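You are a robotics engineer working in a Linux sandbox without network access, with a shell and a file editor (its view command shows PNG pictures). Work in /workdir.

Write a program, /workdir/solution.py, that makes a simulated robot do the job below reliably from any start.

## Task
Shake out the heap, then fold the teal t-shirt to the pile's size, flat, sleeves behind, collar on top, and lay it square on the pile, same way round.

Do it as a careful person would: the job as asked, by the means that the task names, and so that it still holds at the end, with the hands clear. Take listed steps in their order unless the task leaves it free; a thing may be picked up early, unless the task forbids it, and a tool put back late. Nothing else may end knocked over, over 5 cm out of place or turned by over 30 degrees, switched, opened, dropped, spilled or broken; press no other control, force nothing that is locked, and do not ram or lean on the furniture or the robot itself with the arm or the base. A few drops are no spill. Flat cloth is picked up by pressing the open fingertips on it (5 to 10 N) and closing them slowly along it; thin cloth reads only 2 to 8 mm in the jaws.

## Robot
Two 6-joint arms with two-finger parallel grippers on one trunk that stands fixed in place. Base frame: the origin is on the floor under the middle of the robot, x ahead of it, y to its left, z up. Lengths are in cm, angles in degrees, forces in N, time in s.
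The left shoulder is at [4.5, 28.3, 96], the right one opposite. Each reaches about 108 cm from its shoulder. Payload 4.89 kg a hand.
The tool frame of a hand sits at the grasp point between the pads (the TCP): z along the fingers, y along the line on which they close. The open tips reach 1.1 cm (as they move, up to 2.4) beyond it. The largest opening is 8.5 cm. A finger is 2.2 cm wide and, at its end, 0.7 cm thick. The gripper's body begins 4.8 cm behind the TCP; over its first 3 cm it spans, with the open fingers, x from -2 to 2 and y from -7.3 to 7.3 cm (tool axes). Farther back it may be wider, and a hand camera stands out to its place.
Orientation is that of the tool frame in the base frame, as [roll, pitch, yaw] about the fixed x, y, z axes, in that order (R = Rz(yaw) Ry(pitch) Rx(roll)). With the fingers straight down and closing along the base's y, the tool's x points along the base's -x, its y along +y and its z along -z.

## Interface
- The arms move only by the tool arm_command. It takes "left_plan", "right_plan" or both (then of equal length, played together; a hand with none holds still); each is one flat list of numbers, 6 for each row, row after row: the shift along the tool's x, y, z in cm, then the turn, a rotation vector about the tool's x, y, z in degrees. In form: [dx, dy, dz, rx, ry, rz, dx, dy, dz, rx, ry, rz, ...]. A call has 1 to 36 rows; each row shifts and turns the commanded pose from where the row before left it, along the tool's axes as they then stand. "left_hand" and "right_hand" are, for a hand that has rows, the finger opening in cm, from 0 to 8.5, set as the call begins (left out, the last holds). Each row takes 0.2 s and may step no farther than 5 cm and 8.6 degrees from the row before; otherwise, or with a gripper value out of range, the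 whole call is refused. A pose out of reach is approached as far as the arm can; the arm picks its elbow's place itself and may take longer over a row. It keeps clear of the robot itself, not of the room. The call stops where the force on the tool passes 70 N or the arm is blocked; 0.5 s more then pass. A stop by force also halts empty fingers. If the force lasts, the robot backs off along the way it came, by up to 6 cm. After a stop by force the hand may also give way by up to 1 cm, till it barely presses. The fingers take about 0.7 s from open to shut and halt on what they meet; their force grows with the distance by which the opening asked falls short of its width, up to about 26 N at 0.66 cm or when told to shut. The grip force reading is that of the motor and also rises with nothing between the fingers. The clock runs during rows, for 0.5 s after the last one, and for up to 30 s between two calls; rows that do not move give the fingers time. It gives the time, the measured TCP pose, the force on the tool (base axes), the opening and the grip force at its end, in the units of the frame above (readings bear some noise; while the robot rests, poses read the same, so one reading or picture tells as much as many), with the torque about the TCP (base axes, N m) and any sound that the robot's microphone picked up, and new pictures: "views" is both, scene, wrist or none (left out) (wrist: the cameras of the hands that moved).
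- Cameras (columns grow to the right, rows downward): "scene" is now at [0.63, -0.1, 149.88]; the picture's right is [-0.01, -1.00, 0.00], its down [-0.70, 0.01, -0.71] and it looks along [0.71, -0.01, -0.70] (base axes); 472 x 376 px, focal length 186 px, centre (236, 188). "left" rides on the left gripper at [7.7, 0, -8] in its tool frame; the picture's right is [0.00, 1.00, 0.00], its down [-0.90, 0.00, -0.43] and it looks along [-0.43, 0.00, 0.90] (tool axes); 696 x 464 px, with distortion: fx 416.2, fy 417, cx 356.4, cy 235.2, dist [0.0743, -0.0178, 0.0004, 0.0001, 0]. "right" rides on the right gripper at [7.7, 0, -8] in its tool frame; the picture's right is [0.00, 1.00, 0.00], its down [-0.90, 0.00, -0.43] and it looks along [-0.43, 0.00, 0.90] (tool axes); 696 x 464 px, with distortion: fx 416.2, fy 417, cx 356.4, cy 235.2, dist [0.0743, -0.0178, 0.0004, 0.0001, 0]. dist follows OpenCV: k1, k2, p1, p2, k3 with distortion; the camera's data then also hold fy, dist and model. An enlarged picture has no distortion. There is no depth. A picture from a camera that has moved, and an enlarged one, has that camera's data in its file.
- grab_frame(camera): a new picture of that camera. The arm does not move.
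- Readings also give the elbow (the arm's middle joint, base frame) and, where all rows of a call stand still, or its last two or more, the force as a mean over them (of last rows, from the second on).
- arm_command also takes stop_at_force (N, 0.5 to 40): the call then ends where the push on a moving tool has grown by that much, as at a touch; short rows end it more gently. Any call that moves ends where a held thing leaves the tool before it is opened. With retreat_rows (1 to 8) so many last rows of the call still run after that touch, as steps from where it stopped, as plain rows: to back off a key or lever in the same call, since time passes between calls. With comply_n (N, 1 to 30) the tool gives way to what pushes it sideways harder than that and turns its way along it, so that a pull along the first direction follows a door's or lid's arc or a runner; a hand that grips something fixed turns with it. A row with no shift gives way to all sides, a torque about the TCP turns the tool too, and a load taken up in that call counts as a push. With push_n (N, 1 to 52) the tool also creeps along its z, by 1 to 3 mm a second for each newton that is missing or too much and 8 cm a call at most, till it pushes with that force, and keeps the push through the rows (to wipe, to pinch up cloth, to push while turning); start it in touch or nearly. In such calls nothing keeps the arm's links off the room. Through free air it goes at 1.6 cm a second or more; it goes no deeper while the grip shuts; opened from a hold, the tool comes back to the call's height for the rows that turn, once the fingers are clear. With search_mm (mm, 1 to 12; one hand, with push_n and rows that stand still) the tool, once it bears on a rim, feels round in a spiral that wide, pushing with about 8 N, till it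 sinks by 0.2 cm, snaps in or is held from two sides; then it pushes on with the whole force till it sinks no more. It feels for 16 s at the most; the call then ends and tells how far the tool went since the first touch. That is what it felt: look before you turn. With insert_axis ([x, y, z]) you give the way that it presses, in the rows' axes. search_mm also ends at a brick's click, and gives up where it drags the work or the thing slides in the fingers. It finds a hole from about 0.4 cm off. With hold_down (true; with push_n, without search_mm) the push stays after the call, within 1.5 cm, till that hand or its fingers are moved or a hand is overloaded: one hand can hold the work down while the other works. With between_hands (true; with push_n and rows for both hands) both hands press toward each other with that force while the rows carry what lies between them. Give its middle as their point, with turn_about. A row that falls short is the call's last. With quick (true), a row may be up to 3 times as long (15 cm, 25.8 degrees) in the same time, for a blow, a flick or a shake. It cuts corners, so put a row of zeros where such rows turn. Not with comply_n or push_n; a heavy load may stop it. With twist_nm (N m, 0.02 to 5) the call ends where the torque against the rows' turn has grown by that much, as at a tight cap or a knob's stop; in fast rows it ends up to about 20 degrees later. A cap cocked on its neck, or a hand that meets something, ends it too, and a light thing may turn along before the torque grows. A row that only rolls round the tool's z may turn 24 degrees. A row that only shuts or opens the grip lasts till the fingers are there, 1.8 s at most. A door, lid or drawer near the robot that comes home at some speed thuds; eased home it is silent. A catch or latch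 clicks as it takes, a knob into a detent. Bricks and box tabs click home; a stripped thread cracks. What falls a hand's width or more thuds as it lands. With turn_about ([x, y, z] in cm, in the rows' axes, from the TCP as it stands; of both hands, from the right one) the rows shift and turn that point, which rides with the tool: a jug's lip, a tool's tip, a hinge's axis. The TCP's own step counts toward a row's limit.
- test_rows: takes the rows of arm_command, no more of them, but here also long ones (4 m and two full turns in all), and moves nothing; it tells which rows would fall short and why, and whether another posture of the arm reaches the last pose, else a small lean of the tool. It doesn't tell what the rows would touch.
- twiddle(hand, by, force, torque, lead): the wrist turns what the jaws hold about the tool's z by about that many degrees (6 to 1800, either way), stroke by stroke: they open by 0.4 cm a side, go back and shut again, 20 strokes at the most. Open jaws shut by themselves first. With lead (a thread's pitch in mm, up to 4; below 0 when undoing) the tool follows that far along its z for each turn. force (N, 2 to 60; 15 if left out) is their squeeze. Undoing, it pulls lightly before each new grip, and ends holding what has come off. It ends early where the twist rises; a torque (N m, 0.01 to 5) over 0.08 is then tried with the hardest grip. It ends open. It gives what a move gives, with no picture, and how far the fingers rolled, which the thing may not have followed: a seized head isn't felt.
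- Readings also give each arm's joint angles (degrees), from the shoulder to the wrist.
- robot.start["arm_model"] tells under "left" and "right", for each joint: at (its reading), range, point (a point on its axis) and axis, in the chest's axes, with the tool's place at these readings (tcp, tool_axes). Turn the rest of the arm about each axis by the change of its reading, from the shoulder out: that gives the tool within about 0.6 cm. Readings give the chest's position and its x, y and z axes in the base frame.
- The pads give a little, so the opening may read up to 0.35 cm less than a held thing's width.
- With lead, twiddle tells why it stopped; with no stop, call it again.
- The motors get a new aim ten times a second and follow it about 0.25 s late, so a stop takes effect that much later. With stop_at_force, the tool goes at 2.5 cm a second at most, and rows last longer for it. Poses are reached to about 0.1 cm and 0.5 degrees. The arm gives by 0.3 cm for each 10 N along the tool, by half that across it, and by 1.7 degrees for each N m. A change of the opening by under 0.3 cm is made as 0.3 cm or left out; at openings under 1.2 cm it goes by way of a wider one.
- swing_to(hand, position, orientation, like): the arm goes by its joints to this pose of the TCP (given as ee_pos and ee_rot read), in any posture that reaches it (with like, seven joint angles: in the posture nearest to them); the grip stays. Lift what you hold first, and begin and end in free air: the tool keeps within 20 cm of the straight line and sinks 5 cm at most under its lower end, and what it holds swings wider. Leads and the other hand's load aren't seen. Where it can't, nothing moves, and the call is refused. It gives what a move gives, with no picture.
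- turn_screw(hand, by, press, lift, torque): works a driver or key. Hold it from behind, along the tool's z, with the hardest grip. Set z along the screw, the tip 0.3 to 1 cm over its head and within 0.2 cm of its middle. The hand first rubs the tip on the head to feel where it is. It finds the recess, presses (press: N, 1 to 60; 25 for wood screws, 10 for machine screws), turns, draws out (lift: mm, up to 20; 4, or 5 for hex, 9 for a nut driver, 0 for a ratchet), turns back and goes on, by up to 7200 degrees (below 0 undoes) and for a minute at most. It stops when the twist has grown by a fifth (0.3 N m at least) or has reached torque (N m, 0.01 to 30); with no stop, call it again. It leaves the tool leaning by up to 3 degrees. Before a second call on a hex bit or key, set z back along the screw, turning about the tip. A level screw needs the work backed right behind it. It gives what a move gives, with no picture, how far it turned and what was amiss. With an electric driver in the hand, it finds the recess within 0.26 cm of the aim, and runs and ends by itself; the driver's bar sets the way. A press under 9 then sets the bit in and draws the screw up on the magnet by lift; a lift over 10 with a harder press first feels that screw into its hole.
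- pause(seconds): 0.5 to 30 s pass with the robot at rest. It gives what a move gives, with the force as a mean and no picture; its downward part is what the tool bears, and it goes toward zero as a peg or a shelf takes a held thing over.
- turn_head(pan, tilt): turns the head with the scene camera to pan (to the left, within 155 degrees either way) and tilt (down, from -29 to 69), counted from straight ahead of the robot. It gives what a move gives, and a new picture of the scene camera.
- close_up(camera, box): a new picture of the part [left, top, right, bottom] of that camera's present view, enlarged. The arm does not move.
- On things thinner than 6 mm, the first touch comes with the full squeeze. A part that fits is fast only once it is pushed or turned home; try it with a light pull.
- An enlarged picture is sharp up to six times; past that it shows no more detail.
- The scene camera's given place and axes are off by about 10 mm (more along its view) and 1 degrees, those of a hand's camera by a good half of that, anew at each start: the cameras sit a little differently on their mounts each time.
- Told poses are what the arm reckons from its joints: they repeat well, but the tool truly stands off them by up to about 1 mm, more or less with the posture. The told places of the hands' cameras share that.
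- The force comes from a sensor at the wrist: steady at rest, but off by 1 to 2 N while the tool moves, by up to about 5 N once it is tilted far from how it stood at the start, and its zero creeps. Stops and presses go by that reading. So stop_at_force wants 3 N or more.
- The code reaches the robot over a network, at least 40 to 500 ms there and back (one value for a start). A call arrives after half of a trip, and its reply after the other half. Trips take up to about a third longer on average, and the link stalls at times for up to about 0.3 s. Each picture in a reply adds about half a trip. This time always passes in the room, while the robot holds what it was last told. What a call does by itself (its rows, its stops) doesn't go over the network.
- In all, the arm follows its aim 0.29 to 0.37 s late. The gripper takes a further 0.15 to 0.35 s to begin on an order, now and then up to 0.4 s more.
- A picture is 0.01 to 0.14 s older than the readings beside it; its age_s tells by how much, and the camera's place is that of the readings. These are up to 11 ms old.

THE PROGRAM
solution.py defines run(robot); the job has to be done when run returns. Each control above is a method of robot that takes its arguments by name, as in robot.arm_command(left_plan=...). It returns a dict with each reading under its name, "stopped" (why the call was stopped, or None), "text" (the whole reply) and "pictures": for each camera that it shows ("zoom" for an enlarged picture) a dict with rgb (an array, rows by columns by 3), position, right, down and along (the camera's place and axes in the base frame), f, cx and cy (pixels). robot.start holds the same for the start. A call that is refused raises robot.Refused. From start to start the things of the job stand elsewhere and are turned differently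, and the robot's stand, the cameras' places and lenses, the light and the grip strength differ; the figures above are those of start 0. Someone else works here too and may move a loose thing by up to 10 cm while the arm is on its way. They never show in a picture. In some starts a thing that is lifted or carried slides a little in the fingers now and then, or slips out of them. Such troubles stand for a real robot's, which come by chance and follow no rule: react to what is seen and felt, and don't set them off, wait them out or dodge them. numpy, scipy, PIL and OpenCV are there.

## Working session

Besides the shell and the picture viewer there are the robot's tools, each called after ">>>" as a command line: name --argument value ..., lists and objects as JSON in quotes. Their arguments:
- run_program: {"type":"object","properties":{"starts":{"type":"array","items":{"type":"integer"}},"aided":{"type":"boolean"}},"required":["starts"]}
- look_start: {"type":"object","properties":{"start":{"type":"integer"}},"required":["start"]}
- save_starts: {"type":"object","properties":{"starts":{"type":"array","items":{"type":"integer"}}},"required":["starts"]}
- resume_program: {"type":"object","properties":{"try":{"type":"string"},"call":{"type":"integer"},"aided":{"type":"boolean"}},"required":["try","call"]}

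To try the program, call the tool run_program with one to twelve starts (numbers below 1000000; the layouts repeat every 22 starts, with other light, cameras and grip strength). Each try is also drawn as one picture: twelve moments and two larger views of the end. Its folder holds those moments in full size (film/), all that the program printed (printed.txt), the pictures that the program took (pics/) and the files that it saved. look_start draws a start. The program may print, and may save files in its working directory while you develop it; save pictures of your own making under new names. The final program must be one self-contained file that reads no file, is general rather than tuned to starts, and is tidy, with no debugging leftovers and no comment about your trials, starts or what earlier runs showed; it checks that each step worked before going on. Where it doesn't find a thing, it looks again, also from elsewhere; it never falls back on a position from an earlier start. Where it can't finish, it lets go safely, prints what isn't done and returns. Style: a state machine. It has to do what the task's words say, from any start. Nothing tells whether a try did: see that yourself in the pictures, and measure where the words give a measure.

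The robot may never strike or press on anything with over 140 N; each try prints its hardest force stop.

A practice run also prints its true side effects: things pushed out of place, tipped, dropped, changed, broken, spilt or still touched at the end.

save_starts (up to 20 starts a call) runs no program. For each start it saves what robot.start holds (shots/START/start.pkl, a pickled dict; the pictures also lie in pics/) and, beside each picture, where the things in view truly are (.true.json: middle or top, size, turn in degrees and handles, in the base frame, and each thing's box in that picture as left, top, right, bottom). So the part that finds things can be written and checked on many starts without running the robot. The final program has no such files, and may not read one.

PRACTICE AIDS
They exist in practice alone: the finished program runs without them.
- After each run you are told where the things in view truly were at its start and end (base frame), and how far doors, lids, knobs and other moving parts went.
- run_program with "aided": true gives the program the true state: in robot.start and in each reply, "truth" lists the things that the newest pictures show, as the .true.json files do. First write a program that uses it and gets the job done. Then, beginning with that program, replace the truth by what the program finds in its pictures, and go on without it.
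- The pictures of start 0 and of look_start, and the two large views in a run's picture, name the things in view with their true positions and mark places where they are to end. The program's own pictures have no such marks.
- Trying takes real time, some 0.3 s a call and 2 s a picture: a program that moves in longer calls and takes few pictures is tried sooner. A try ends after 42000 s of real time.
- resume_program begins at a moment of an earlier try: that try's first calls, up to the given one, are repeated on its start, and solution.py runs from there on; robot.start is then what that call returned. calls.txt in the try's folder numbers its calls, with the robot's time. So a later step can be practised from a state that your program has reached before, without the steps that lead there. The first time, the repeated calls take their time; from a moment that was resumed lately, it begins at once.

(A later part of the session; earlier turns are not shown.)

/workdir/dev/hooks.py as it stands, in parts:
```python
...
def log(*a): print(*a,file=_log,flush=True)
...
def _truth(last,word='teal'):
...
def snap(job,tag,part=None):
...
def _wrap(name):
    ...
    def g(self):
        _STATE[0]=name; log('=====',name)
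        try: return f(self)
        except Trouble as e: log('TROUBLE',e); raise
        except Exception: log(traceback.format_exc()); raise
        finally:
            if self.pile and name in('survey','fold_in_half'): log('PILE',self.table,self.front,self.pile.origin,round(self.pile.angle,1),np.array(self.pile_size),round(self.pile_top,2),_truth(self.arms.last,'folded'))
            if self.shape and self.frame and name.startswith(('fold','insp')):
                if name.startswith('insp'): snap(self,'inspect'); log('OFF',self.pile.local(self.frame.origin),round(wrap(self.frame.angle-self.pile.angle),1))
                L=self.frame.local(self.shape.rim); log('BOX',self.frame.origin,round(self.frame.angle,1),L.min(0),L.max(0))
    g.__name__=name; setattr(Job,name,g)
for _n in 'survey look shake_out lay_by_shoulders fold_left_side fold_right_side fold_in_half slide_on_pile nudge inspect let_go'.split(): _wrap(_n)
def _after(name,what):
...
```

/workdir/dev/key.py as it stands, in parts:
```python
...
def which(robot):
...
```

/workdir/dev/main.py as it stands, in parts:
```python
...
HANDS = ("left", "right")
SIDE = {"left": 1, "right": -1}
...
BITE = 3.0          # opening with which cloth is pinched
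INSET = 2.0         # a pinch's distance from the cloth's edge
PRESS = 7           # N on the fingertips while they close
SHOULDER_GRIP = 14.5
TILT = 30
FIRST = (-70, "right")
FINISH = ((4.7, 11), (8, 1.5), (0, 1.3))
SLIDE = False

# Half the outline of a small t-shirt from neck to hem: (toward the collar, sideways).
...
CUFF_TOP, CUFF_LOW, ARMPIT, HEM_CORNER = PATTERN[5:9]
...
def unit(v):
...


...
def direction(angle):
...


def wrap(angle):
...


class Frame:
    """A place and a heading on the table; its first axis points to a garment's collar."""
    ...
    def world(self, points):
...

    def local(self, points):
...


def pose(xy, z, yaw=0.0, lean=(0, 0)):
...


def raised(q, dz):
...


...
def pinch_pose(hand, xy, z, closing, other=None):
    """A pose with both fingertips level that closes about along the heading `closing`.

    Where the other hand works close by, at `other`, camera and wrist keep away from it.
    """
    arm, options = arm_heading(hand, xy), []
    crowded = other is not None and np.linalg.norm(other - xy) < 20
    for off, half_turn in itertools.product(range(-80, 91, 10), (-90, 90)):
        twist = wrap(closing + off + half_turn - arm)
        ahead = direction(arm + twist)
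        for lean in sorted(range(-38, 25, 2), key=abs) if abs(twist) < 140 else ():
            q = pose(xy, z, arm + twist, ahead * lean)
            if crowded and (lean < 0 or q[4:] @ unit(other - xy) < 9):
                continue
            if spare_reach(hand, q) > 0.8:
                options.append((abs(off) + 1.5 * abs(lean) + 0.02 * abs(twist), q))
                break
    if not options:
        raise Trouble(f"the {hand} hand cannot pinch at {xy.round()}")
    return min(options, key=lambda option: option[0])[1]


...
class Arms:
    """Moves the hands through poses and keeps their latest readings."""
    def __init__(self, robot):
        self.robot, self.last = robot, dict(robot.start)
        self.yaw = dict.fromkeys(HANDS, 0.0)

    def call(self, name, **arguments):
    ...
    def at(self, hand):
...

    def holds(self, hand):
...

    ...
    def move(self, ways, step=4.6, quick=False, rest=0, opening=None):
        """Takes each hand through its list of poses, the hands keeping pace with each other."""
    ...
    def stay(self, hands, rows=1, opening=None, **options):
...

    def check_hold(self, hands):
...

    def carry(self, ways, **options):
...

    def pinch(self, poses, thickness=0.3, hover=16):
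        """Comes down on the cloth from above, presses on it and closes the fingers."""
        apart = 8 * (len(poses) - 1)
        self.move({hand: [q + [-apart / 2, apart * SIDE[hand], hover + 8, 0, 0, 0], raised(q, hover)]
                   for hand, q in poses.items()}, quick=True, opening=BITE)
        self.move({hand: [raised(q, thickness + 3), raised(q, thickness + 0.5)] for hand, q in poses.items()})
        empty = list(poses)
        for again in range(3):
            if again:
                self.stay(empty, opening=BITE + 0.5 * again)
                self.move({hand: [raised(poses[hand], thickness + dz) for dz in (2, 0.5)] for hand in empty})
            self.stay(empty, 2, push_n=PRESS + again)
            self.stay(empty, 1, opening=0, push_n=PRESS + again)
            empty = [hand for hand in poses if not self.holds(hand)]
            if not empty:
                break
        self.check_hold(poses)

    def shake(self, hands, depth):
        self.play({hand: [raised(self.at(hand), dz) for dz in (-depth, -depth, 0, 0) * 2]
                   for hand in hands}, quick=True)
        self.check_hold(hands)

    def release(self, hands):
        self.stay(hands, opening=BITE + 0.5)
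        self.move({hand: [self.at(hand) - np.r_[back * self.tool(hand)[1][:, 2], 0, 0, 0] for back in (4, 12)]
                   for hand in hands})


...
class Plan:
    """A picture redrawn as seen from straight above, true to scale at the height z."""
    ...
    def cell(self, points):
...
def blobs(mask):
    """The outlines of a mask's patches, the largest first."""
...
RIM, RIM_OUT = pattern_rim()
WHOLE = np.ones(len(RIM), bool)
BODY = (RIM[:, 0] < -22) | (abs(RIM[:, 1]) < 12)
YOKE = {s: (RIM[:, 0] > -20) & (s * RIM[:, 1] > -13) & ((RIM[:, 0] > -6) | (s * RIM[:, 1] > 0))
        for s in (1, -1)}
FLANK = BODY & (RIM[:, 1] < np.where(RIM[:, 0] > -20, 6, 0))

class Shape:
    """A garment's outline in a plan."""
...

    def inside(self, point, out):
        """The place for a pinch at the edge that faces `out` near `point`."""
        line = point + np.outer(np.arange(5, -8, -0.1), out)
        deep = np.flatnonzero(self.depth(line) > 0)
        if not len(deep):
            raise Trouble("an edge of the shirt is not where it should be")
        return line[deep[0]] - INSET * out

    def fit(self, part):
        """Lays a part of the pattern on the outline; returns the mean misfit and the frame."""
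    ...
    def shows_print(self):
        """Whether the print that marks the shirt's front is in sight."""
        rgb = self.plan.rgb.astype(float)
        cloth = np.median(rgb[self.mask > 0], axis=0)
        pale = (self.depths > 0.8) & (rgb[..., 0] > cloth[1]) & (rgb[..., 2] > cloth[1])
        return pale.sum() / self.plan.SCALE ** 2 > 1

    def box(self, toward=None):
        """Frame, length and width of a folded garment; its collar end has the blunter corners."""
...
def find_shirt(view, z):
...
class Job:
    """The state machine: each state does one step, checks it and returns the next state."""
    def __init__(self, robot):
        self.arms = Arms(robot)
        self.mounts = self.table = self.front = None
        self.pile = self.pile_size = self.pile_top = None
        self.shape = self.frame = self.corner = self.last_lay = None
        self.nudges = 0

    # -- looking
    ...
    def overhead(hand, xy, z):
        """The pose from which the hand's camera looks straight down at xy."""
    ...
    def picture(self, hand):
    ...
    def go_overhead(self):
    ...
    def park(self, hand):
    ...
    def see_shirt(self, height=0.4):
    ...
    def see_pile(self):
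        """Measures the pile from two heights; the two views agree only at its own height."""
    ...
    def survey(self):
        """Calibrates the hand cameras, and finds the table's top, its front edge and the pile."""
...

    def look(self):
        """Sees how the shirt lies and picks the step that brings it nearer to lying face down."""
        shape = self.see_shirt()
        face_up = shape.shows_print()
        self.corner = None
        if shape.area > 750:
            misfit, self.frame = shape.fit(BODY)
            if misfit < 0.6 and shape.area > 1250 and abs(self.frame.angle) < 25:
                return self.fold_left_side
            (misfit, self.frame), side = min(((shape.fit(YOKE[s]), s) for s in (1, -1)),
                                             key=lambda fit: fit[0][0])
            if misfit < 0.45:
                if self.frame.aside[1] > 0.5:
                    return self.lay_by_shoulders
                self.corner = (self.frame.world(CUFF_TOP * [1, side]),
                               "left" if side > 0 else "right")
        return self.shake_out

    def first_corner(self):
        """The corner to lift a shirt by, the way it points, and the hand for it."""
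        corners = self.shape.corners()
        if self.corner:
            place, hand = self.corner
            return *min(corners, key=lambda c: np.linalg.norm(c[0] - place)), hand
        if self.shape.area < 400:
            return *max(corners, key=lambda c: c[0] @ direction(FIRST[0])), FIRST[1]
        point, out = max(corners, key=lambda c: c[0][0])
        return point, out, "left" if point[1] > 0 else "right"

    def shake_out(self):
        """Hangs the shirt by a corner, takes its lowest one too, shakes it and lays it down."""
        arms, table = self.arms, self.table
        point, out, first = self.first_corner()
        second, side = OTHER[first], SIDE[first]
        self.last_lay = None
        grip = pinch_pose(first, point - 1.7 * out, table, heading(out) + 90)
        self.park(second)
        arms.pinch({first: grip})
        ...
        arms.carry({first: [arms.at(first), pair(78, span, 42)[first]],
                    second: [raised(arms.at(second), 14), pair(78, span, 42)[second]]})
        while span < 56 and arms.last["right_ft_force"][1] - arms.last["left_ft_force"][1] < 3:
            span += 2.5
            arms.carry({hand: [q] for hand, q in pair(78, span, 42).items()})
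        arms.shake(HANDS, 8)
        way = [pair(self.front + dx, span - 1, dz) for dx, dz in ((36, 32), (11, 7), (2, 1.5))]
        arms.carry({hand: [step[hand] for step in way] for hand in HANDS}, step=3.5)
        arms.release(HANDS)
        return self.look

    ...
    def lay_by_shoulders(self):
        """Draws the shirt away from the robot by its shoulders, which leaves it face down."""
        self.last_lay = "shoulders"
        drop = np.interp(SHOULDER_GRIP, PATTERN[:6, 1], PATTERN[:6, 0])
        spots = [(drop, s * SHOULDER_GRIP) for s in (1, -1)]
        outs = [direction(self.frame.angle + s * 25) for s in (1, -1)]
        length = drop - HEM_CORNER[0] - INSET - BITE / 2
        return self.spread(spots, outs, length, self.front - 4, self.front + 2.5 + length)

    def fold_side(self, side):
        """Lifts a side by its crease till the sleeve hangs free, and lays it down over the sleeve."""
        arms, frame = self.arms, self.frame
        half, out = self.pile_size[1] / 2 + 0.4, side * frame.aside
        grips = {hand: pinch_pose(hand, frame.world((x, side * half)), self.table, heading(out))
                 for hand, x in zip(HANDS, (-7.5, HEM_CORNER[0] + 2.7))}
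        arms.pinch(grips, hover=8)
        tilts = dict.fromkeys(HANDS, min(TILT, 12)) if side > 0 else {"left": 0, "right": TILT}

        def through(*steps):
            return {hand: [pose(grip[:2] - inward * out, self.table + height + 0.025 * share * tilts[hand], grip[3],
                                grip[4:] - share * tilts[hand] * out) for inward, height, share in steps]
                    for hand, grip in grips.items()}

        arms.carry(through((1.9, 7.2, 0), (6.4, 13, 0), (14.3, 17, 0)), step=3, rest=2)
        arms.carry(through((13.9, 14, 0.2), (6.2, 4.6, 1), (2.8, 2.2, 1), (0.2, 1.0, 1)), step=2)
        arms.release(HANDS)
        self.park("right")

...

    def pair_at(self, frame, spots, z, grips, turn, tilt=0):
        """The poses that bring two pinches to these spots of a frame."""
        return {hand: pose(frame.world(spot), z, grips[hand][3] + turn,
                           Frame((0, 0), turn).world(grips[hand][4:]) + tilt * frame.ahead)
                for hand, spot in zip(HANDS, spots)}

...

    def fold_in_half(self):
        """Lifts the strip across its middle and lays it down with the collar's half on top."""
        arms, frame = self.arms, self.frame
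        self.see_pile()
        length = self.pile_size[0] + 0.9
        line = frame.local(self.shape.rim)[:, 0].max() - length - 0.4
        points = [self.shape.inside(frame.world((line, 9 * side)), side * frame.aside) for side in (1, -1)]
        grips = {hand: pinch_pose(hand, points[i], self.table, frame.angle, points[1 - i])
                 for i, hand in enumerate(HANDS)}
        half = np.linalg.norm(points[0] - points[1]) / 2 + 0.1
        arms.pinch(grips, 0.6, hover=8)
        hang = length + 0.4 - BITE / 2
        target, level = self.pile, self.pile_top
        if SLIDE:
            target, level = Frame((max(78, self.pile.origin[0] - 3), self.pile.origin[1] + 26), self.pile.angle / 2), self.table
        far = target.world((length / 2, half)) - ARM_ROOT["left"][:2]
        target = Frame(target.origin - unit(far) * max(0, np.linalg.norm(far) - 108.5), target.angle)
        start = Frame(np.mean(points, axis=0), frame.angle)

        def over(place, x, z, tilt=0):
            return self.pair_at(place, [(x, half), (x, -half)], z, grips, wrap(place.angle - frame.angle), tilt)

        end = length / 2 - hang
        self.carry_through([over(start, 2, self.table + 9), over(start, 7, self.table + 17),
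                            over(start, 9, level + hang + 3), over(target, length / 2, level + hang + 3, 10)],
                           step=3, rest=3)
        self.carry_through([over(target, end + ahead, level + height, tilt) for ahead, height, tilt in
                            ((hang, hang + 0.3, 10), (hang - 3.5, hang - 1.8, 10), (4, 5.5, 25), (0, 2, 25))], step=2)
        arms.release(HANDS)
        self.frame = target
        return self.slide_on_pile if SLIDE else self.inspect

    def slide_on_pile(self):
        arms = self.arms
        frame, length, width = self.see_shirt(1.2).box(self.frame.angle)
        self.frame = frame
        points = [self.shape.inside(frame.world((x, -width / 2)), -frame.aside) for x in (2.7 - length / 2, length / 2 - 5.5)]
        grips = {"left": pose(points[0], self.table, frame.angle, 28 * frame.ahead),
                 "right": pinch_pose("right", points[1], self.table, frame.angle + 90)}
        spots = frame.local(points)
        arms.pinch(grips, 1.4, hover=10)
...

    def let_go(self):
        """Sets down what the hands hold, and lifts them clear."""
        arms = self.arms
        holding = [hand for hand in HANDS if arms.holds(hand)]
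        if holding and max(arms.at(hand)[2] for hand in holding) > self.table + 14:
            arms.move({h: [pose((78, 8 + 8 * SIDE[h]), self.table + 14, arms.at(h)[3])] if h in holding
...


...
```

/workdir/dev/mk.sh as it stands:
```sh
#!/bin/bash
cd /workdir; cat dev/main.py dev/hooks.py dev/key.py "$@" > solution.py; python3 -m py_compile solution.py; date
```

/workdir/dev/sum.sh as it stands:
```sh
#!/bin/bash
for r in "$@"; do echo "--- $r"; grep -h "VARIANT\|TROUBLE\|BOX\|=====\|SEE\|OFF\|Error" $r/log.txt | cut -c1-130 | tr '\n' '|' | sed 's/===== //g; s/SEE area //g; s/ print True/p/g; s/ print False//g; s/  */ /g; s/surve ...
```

View /workdir/pics/m.png

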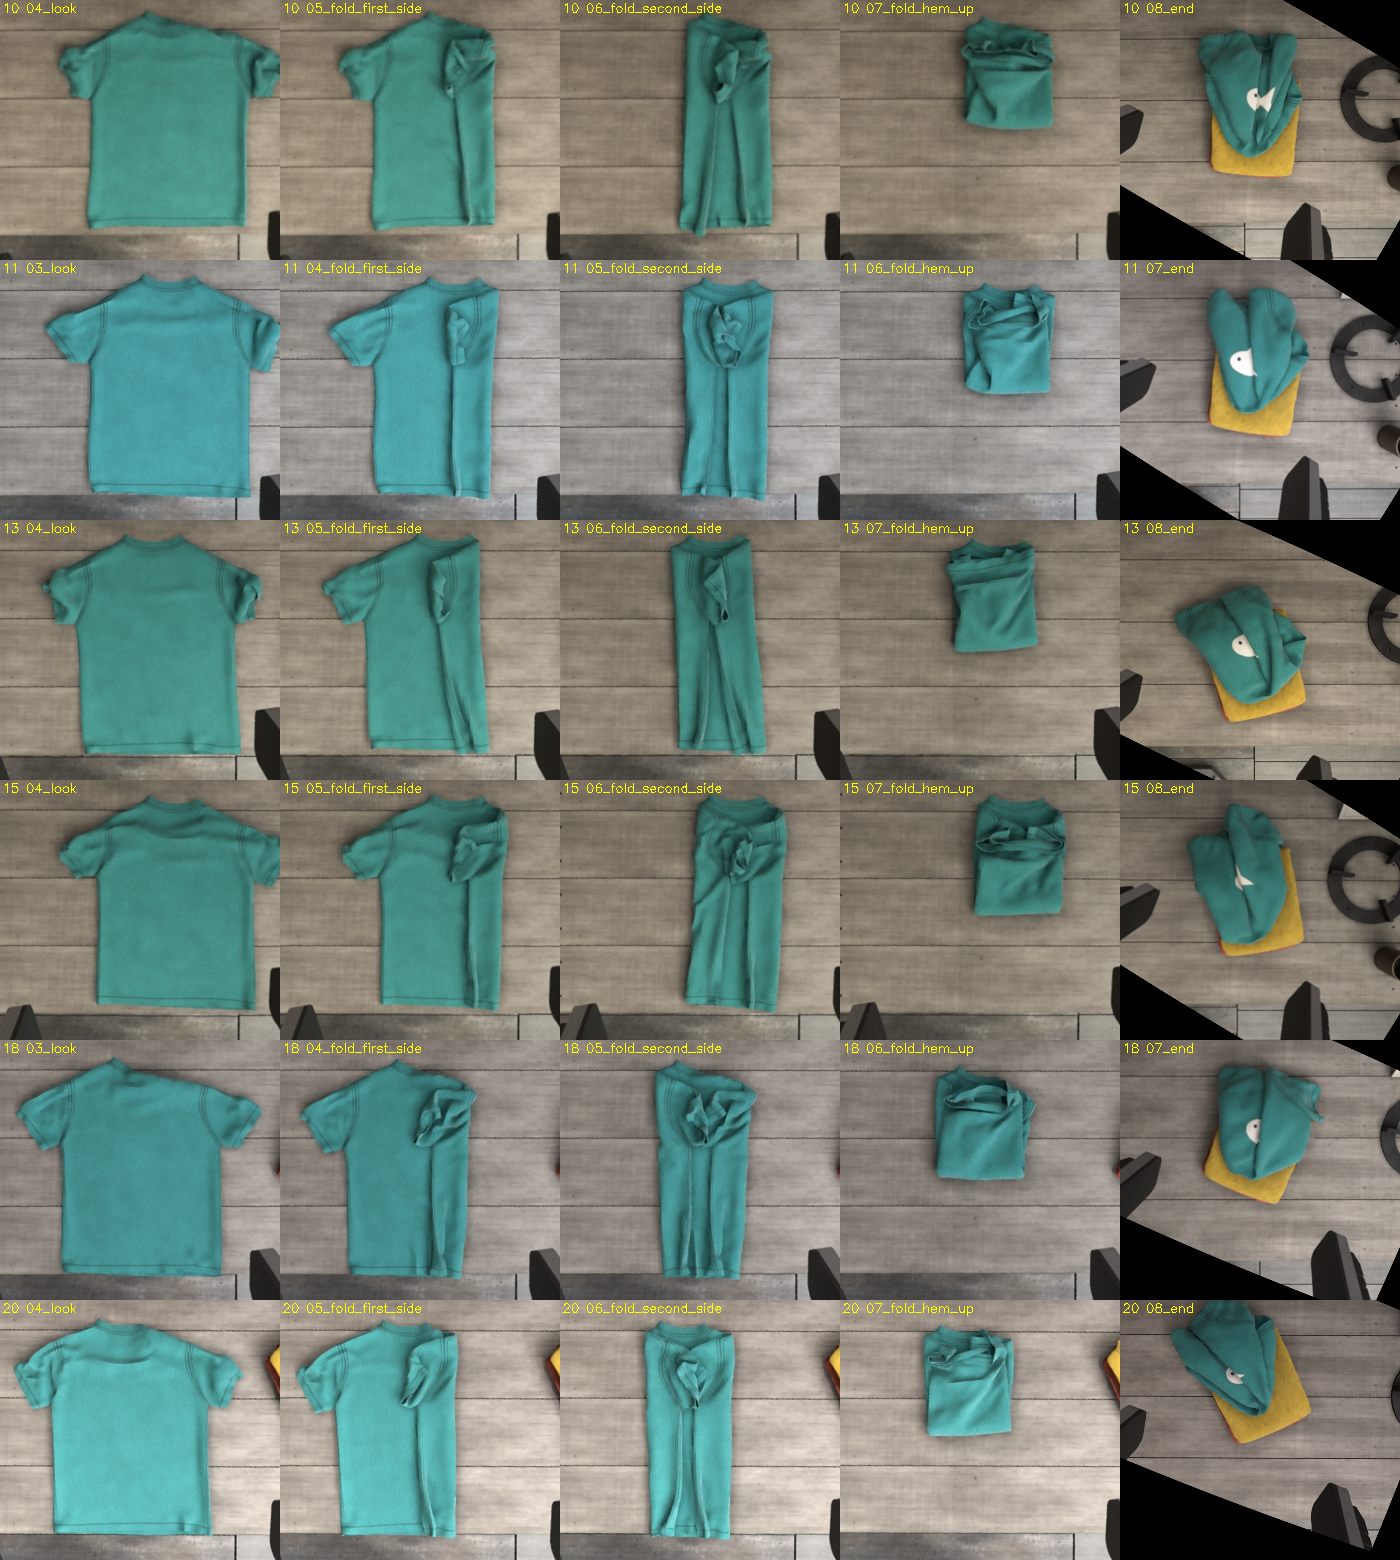

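```bash
cd /workdir; cat dev/plans.py; dev/sum.sh runs/017_start{2,5,10,11,3,4,9}; python3 dev/plans.py 6 0.55 look runs/017_start{2,5,10,11}
```

```text
import sys,glob,cv2,numpy as np,os
cols=int(sys.argv[1]); sc=float(sys.argv[2]); pat=sys.argv[3]; T=[]
for r in sys.argv[4:]:
    row=[]
    for f in sorted(glob.glob(r+'/plan_*.png')):
        n=os.path.basename(f)
        if not any(p in n for p in pat.split(',')) or n.startswith('plan_01'): continue
        im=cv2.imread(f)[100:385,110:450]; im=cv2.resize(im,None,fx=sc,fy=sc,interpolation=cv2.INTER_AREA)
        cv2.putText(im,r.split('start')[-1]+' '+n[5:-4],(2,12),0,.42,(0,255,255),1); row.append(im)
    T+=row
while len(T)%cols: T.append(T[0]*0)
cv2.imwrite('pics/m.png',np.vstack([np.hstack(T[i:i+cols]) for i in range(0,len(T),cols)]))
--- runs/017_start2
VARIANT False 20|look|303p|shake_out|look|655|shake_out|look|832|shake_out|look|780|
--- runs/017_start5
VARIANT True 35|look|299p|shake_out|look|966p|lay_by_shoulders|look|1312p|shake_out|TROUBLE the left hand cannot pinch at [102. 6.]|let_go|look|1313p|shake_out|TROUBLE the left hand cannot pinch at [102. 6.]|let_go|look|1312p|shake_out|look|597|shake_out|look|892p|
--- runs/017_start10
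VARIANT False 35|look|303p|shake_out|look|865p|lay_by_shoulders|look|1274p|shake_out|TROUBLE stopped in row 1 (left hand): the held thing left the tool; the commanded pose is now the measured one|let_go|look|401|shake_out|look|566|
--- runs/017_start11
VARIANT True 35|look|309p|shake_out|look|1120|shake_out|look|925p|lay_by_shoulders|look|1366p|fold_left_side|1089p|BOX [104.3 13. ] 1.4 [-43.6 -20.2] [-0.2 10.3]|fold_right_side|792p|BOX [81.9 12.3] 0.4 [-21.6 -10. ] [21.6 10. ]|fold_in_half|BOX [ 79.9 -14.7] -3.8 [-21.7 15.7] [22. 37.2]|slide_on_pile|578p|inspect|OFF [-1.4 6.7] 12.0|BOX [ 82.4 -33.9] 4.5 [-12.1 -15.1] [12.1 15.1]|nudge|inspect|OFF [-1.3 2.5] 12.0|BOX [ 82. -38.] 4.5 [-11.6 -17.3] [11.6 17.3]|nudge|inspect|OFF [-1.4 1.9] 12.0|BOX [ 81.8 -38.7] 4.5 [-11.5 -18. ] [11.5 18. ]|
--- runs/017_start3
VARIANT True 20|look|310|shake_out|look|1078p|lay_by_shoulders|look|1405p|fold_left_side|TROUBLE a hand fell short of its aim|BOX [104.4 12.2] -2.0 [-43.8 -21.3] [ 0.3 22.6]|
--- runs/017_start4
VARIANT False 35|look|305p|shake_out|look|963p|lay_by_shoulders|look|1350p|fold_left_side|TROUBLE a hand fell short of its aim|BOX [104.6 13.1] -0.7 [-43.5 -21. ] [-1. 21.9]|
--- runs/017_start9
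VARIANT True 20|look|304p|shake_out|look|832p|lay_by_shoulders|look|1350p|fold_left_side|TROUBLE a hand fell short of its aim|BOX [103.9 11.8] -1.0 [-43.5 -21.7] [-1.1 22.5]|
```

View /workdir/pics/m.png

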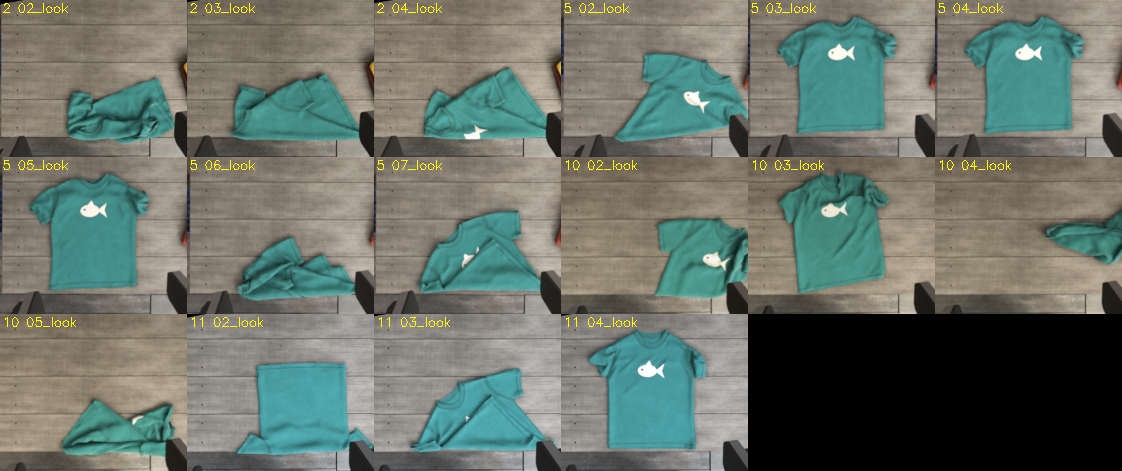

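```bash
cd /workdir; grep -h "FIT\|SEE\|=====" runs/017_start5/log.txt runs/017_start10/log.txt runs/017_start2/log.txt | cut -c1-100; sed -n 545,552p dev/main.py; cat dev/dry3.py
```

```text
===== survey
===== look
SEE area 299 print True
===== shake_out
===== look
SEE area 966 print True
FIT 125 1.47 [ 69.  -25.5] -99.6
FIT 72 0.36 [ 85.4 -11.4] -35.8
FIT 73 0.87 [88.6 -6.1] -24.5
===== lay_by_shoulders
===== look
SEE area 1312 print True
FIT 125 0.65 [105.6  12.3] 1.7
FIT 72 0.57 [104.2  10.1] -1.9
FIT 73 0.84 [103.2  16.7] 10.1
===== shake_out
===== let_go
===== look
SEE area 1313 print True
FIT 125 0.65 [105.6  12.3] 1.7
FIT 72 0.57 [104.2  10.1] -1.8
FIT 73 0.84 [103.2  16.6] 10.2
===== shake_out
===== let_go
===== look
SEE area 1312 print True
FIT 125 0.65 [105.6  12.4] 1.9
FIT 72 0.57 [104.2  10. ] -2.0
FIT 73 0.84 [103.2  16.7] 10.1
===== shake_out
===== look
SEE area 597 print False
===== shake_out
===== look
SEE area 892 print True
FIT 125 1.47 [64.6 30.7] 106.9
FIT 72 0.69 [85.8 15.1] 32.6
FIT 73 0.5 [82.9 18.8] 41.9
===== survey
===== look
SEE area 303 print True
===== shake_out
===== look
SEE area 865 print True
FIT 125 1.66 [102.4   2.4] 24.6
FIT 72 0.32 [ 86.  -17.5] -25.1
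FIT 73 0.6 [ 61.3 -17.5] -151.5
===== lay_by_shoulders
===== look
SEE area 1274 print True
FIT 125 0.75 [106.1  17. ] 9.6
FIT 72 0.57 [104.6   9.9] -2.4
FIT 73 0.8 [67.2  0.1] -141.4
===== shake_out
===== let_go
===== look
SEE area 401 print False
===== shake_out
===== look
SEE area 566 print False
===== survey
===== look
SEE area 303 print True
===== shake_out
===== look
SEE area 655 print False
===== shake_out
===== look
SEE area 832 print False
FIT 125 1.53 [102.6  11. ] -1.5
FIT 72 1.06 [57.7  9.1] 162.3
FIT 73 1.03 [83.8 -3.1] -29.9
===== shake_out
===== look
SEE area 780 print False
FIT 125 1.62 [ 41.3 -13.8] -149.2
FIT 72 0.82 [61.8  8.7] 151.6
FIT 73 1.04 [84.4 -2.6] -24.8
            change = rates[0] - rates[1]
            edge = self.table + np.clip(3 + gap @ change / (change @ change), 1, 12)
            self.pile, *self.pile_size = (find_pile(near, edge) or close).box()
            self.pile_top = edge + 0.8
            return
        raise Trouble("the pile is not in sight")

    def free_middle(self, half_width):
def fake(job,poly,frame):
    plan=Plan(job.v,73); m=np.zeros(plan.rgb.shape[:2],np.uint8)
    cv2.fillPoly(m,[np.int32(plan.cell(frame.world(poly))[:,::-1])],1); job.shape=Shape(plan,blobs(m)[0]); job.frame=frame; return job.shape
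def run(robot):
    global TILT,SLIDE,PICS
    PICS=False
    job=Job(robot); job.survey(); job.v=dict(job.picture('right'),position=np.array([78,0,141.]))
    job.table+=11.5; job.pile_top+=11.5
    Arms.check_hold=lambda s,h:None
    Arms.holds=lambda s,h:True
    Arms.stay=lambda s,*a,**k:None
    TILT={15:35,14:35,20:20,7:20}[which(robot)]
    F=Frame((104.5,12),0)
    strip=np.array([(0,9.2),(-43,9.2),(-43,-9.2),(0,-9.2)]); packet=np.array([(11.3,9.2),(-11.3,9.2),(-11.3,-9.2),(11.3,-9.2)])
    Job.see_shirt=lambda s,*a:(s.go_overhead(),fake(s,packet,s.frame))[1]
    Job.see_pile=lambda s:None
    def S():
        global SLIDE
        SLIDE=True; job.fold_in_half()()
    for name,poly,fr,fn in (('s1',RIM,F,lambda:job.fold_side(1)),('s2',RIM,F,lambda:job.fold_side(-1)),('H',strip,F,job.fold_in_half),('S',strip,F,S)):
        log('#####',name)
        try:
            job.go_overhead(); fake(job,poly,fr); fn()
            if name in 'HS': job.park('left')
        except Trouble as e:
            log('TROUBLE',e,[l for l in job.arms.last['text'].split('\n') if 'reach' in l])
            for h in sorted(HANDS,key=lambda h:job.arms.at(h)[0]):
                try: job.park(h)
                except Trouble: pass
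```

```bash
cd /workdir; cp dev/main.py dev/main_017.py; python3 - <<'E'
import re
s=open('dev/main.py').read()
def rep(a,b,n=1):
    global s
    assert s.count(a)>=1,(a,s.count(a))
    s=s.replace(a,b)
rep('''SHOULDER_GRIP = 14.5
TILT = 30
FIRST = (-70, "right")
FINISH = ((4.7, 11), (8, 1.5), (0, 1.3))
SLIDE = False
''','''SHOULDER_GRIP = 14.5
FIRST = (-70, "right")
FINISH = ((4.7, 11), (8, 1.5), (0, 1.3))
CROSS = dict(inset=3.5, bite=7, roll=0, tilt=45)
ON_TABLE = False
''')
rep('''    crowded = other is not None and np.linalg.norm(other - xy) < 20
''','''    gap = np.inf if other is None else np.linalg.norm(other - xy)
''')
rep('''            if crowded and (lean < 0 or q[4:] @ unit(other - xy) < 9):
''','''            if gap < 20 and (lean < 0 or q[4:] @ unit(other - xy) < np.interp(gap, (9, 14), (19, 9))):
''')
a=s.index('    def pinch(self'); b=s.index('    def shake(self')
s=s[:a]+'''    def press(self, hands, force):
        """Feels its way down till the fingertips bear on what lies below them."""
        for _ in range(5):
            self.stay(hands, 2, push_n=force)
            hands = [hand for hand in hands if self.last[hand + "_ft_force"][2] < self.unloaded[hand] + 1]
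            if not hands:
                return

    def pinch(self, poses, thickness=0.3, hover=16, bite=BITE):
        """Comes down on the cloth from above, presses on it and closes the fingers."""
        apart = 8 * (len(poses) - 1)
        self.move({hand: [q + [-apart / 2, apart * SIDE[hand], hover + 8, 0, 0, 0], raised(q, hover)]
                   for hand, q in poses.items()}, quick=True, opening=bite)
        self.unloaded = {hand: self.last[hand + "_ft_force"][2] for hand in poses}
        sunk = thickness - (bite / 8.5) ** 2
        self.move({hand: [raised(q, sunk + 3), raised(q, sunk + 0.5)] for hand, q in poses.items()})
        empty = list(poses)
        for again in range(3):
            if again:
                self.stay(empty, opening=bite + 0.5 * again)
                self.move({hand: [raised(poses[hand], sunk + dz) for dz in (2, 0.5)] for hand in empty})
            self.press(empty, PRESS + again)
            self.stay(empty, 1, opening=0, push_n=PRESS + again)
            empty = [hand for hand in poses if not self.holds(hand)]
            if not empty:
                break
        self.check_hold(poses)

'''+s[b:]
rep('''        self.yaw = dict.fromkeys(HANDS, 0.0)
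''','''        self.yaw, self.unloaded = dict.fromkeys(HANDS, 0.0), {}
''')
rep('''    def release(self, hands):
        self.stay(hands, opening=BITE + 0.5)
''','''    def release(self, hands, opening=BITE + 0.5):
        self.stay(hands, opening=opening)
''')
rep('''BODY = (RIM[:, 0] < -22) | (abs(RIM[:, 1]) < 12)
''','''TRUNK = RIM[:, 0] < -22
BODY = TRUNK | (abs(RIM[:, 1]) < 12)
''')
rep('''FLANK = BODY & (RIM[:, 1] < np.where(RIM[:, 0] > -20, 6, 0))''','''FLANK = BODY & (RIM[:, 1] < np.where(RIM[:, 0] > -20, 6, 0))''')
a=s.index('    def look(self'); b=s.index('    def shake_out(self')
s=s[:a]+'''    def look(self):
        """Sees how the shirt lies and picks the step that brings it nearer to lying face up."""
        shape = self.see_shirt()
        self.corner = None
        if shape.area > 750:
            misfit, self.frame = shape.fit(BODY)
            if misfit < 1 and shape.area > 1150 and abs(self.frame.angle) < 40 and shape.shows_print():
                if misfit < 0.7 and shape.area > 1290 and abs(self.frame.angle) < 7:
                    return self.fold_left_side
                if self.lays < 3:
                    return self.lay_by_shoulders
            (misfit, self.frame), side = min(((shape.fit(YOKE[s]), s) for s in (1, -1)),
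                                             key=lambda fit: fit[0][0])
            if misfit < 0.55:
                if abs(self.frame.angle) < 60 and shape.shows_print() and self.lays < 3:
                    return self.lay_by_shoulders
                self.corner = (self.frame.world(CUFF_TOP * [1, side]),
                               "left" if (side > 0) == shape.shows_print() else "right")
        return self.shake_out

    def first_corner(self):
        """The corner to lift a shirt by, the way it points, and the hand for it."""
        corners = self.shape.corners()
        if self.corner:
            place, hand = self.corner
            return *min(corners, key=lambda c: np.linalg.norm(c[0] - place)), hand
        if self.shape.area < 400:
            return *max(corners, key=lambda c: c[0] @ direction(FIRST[0])), FIRST[1]
        point, out = max(corners, key=lambda c: c[0][0] - 50 * (c[0][0] > 98))
        return point, out, "left" if point[1] > 0 else "right"

'''+s[b:]
rep('''        self.last_lay = None
        grip =''','''        self.lays = 0
        grip =''')
rep('''        self.last_lay = "shoulders"
''','''        self.lays += 1
''')
rep('''        self.shape = self.frame = self.corner = self.last_lay = None
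        self.nudges = 0
''','''        self.shape = self.frame = self.corner = None
        self.lays = 0
''')
a=s.index('        tilts = dict.fromkeys'); b=s.index('        arms.release(HANDS)\n        self.park("right")')
s=s[:a]+'''
        def through(*steps):
            return {hand: [raised(grip, height) - np.r_[inward * out, 0, 0, 0, 0] for inward, height in steps]
                    for hand, grip in grips.items()}

        arms.carry(through((1.9, 7.2), (6.4, 13), (14.3, 17)), step=3, rest=2)
        arms.carry(through((13.9, 14), (6.2, 4.6), (2.8, 2.2), (0.2, 1.0)), step=2)
'''+s[b:]
a=s.index('    def pair_at('); b=s.index('    def let_go(')
s=s[:a]+'''    def fold_in_half(self):
        """Lifts the strip across its middle and lays it down with the collar's half on top."""
        arms, frame = self.arms, self.frame
        self.see_pile()
        length = self.pile_size[0] + 0.6
        line = frame.local(self.shape.rim)[:, 0].max() - length - 0.4
        points = [self.shape.inside(frame.world((line, 9 * side)), side * frame.aside, CROSS["inset"])
                  for side in (1, -1)]
        grips = {hand: pinch_pose(hand, points[i], self.table, frame.angle, points[1 - i])
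                 for i, hand in enumerate(HANDS)}
        half = np.linalg.norm(points[0] - points[1]) / 2
        arms.pinch(grips, 0.6, hover=8, bite=CROSS["bite"])
        hang = length + 0.4 - CROSS["bite"] / 2
        target, level = self.pile, self.pile_top
        if ON_TABLE:
            target, level = Frame((78, 8), 0), self.table
        start = Frame(np.mean(points, axis=0), frame.angle)

        def through(*steps):
            return {hand: [pose(place.world((x, SIDE[hand] * half)), z,
                                grip[3] + wrap(place.angle - frame.angle),
                                Frame((0, 0), place.angle - frame.angle).world(grip[4:]) + tilt * place.ahead
                                - SIDE[hand] * roll * place.aside)
                           for place, x, z, tilt, roll in steps] for hand, grip in grips.items()}

        end, roll, tilt = length / 2 - hang, CROSS["roll"], CROSS["tilt"]
        arms.carry(through((start, 0, self.table + 9, 0, roll), (start, 2, self.table + 17, 0, roll),
                           (start, 4, level + hang + 3, 0, roll), (target, length / 2, level + hang + 3, 10, roll)),
                   step=3, rest=3)
        arms.carry(through((target, end + hang, level + hang + 0.3, 10, roll),
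                           (target, end + hang - 3.5, level + hang - 1.8, 15, roll),
                           (target, end + 4, level + 5.5, tilt, roll / 2), (target, end, level + 2, tilt, 0)), step=2)
        arms.stay(HANDS, opening=2)
        arms.move(through((target, end - 4.5, level + 2.5, tilt, 0), (target, end - 8, level + 12, tilt, 0)), step=2.5)
        self.frame = target
        return self.inspect

    def inspect(self):
        self.park("left")
        place = self.frame
        self.arms.move({"right": [self.overhead("right", place.origin, self.table + 42)]},
                       quick=True, rest=1, opening=8.5)
        self.shape = find_shirt(self.picture("right"), (self.table if ON_TABLE else self.pile_top) + 1)
        self.frame, *size = self.shape.box(place.angle)
        return None

'''+s[b:]
rep('''    def inside(self, point, out):''','''    def inside(self, point, out, inset=INSET):''')
rep('''        return line[deep[0]] - INSET * out''','''        return line[deep[0]] - inset * out''')
rep('''        pale = (self.depths > 0.8) & (rgb[..., 0] > cloth[1]) & (rgb[..., 2] > cloth[1])''','''        pale = (self.depths > 0.8) & (rgb[..., 0] > cloth[1]) & (rgb[..., 2] > cloth[1])''')
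open('dev/main.py','w').write(s)
h=open('dev/hooks.py').read()
h=h.replace(" fold_in_half slide_on_pile nudge inspect"," fold_in_half inspect")
h=h.replace("snap(self,'inspect'); log(","snap(self,'inspect'); log('TRUTH',_truth(self.arms.last)); log(")
open('dev/hooks.py','w').write(h)
E
cat > dev/dry4.py <<'E'
def fake(job,poly,frame):
    plan=Plan(job.v,73); m=np.zeros(plan.rgb.shape[:2],np.uint8)
    cv2.fillPoly(m,[np.int32(plan.cell(frame.world(poly))[:,::-1])],1); job.shape=Shape(plan,blobs(m)[0]); job.frame=frame; return job.shape
def run(robot):
    global PICS,ON_TABLE
    PICS=False; ON_TABLE=True
    job=Job(robot); job.survey(); job.v=dict(job.picture('right'),position=np.array([78,0,141.]))
    job.table+=11.5; job.pile_top+=11.5
    Arms.check_hold=lambda s,h:None
    Arms.holds=lambda s,h:True
    Arms.stay=lambda s,*a,**k:None
    Arms.press=lambda s,*a,**k:None
    strip=np.array([(0,9.5),(-43,9.5),(-43,-9.5),(0,-9.5)]); F=Frame((103.5,12.5),0)
    Job.see_pile=lambda s:None
    inset={0:5,1:3.5,2:2}[which(robot)]
    for roll in (0,20):
        CROSS.update(inset=inset,bite=7.5,roll=roll,tilt=45)
        log('#####',CROSS)
        try:
            job.go_overhead(); fake(job,strip,F); job.fold_in_half(); job.park('left')
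        except Trouble as e:
            log('TROUBLE',e,[l for l in job.arms.last['text'].split('\n') if 'reach' in l])
            for h in sorted(HANDS,key=lambda h:job.arms.at(h)[0]):
                try: job.park(h)
                except Trouble: pass
E
dev/mk.sh dev/dry4.py
```

```text
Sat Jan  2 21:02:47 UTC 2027
```

>>> run_program --starts '[0,1,2]' --aided true

```text
start 0: the program ran to its end; ended at 51 s after 28 calls; force stops 0; side effects: none; picture: runs/018_start0/film.png
truly, at the start (base frame, cm): small teal t-shirt middle [73.5, 2.5, 76.2], its own corners (two of the hem, then the upper outer ends) [[67.4, 2.1, 73.1], [70.9, 1.5, 73.2], [76.9, -6.7, 73.1], [68.4, 10.0, 73.1]], the middle of its top edge [83.2, 0.7, 73.2], 21% lying open; folded small t-shirt middle [87.8, -32.7, 76.1], turned -66.0 degrees
truly, at the end (base frame, cm): small teal t-shirt middle [73.5, 2.5, 76.2], its own corners (two of the hem, then the upper outer ends) [[67.4, 2.1, 73.1], [70.9, 1.5, 73.2], [76.9, -6.7, 73.1], [68.4, 10.0, 73.1]], the middle of its top edge [83.2, 0.7, 73.2], 21% lying open

start 1: the program ran to its end; ended at 59 s after 28 calls; force stops 0; side effects: none; picture: runs/018_start1/film.png
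truly, at the start (base frame, cm): small teal t-shirt middle [73.5, 2.5, 76.2], its own corners (two of the hem, then the upper outer ends) [[67.4, 2.1, 73.1], [70.9, 1.5, 73.2], [76.9, -6.7, 73.1], [68.4, 10.0, 73.1]], the middle of its top edge [83.2, 0.7, 73.2], 21% lying open; folded small t-shirt middle [90.4, -28.5, 76.1], turned -109.0 degrees; folded small t-shirt middle [90.2, -27.9, 74.0], turned -112.0 degrees; narrow chimney middle [70.0, -70.5, 76.5], turned -90.0 degrees
truly, at the end (base frame, cm): small teal t-shirt middle [73.5, 2.5, 76.2], its own corners (two of the hem, then the upper outer ends) [[67.4, 2.1, 73.1], [70.9, 1.5, 73.2], [76.9, -6.7, 73.1], [68.4, 10.0, 73.1]], the middle of its top edge [83.2, 0.7, 73.2], 21% lying open

start 2: the program ran to its end; ended at 58 s after 28 calls; force stops 0; side effects: none; picture: runs/018_start2/film.png
truly, at the start (base frame, cm): small teal t-shirt middle [73.5, 2.5, 76.2], its own corners (two of the hem, then the upper outer ends) [[67.4, 2.1, 73.1], [70.9, 1.5, 73.2], [76.9, -6.7, 73.1], [68.4, 10.0, 73.1]], the middle of its top edge [83.2, 0.7, 73.2], 21% lying open; folded small t-shirt middle [80.4, -31.4, 76.1], turned -72.0 degrees
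truly, at the end (base frame, cm): small teal t-shirt middle [73.5, 2.5, 76.2], its own corners (two of the hem, then the upper outer ends) [[67.4, 2.1, 73.1], [70.9, 1.5, 73.2], [76.9, -6.7, 73.1], [68.4, 10.0, 73.1]], the middle of its top edge [83.2, 0.7, 73.2], 21% lying open; folded small t-shirt middle [80.4, -31.4, 76.1], turned -72.0 degrees; folded small t-shirt middle [80.2, -30.7, 74.0], turned -75.0 degrees
```

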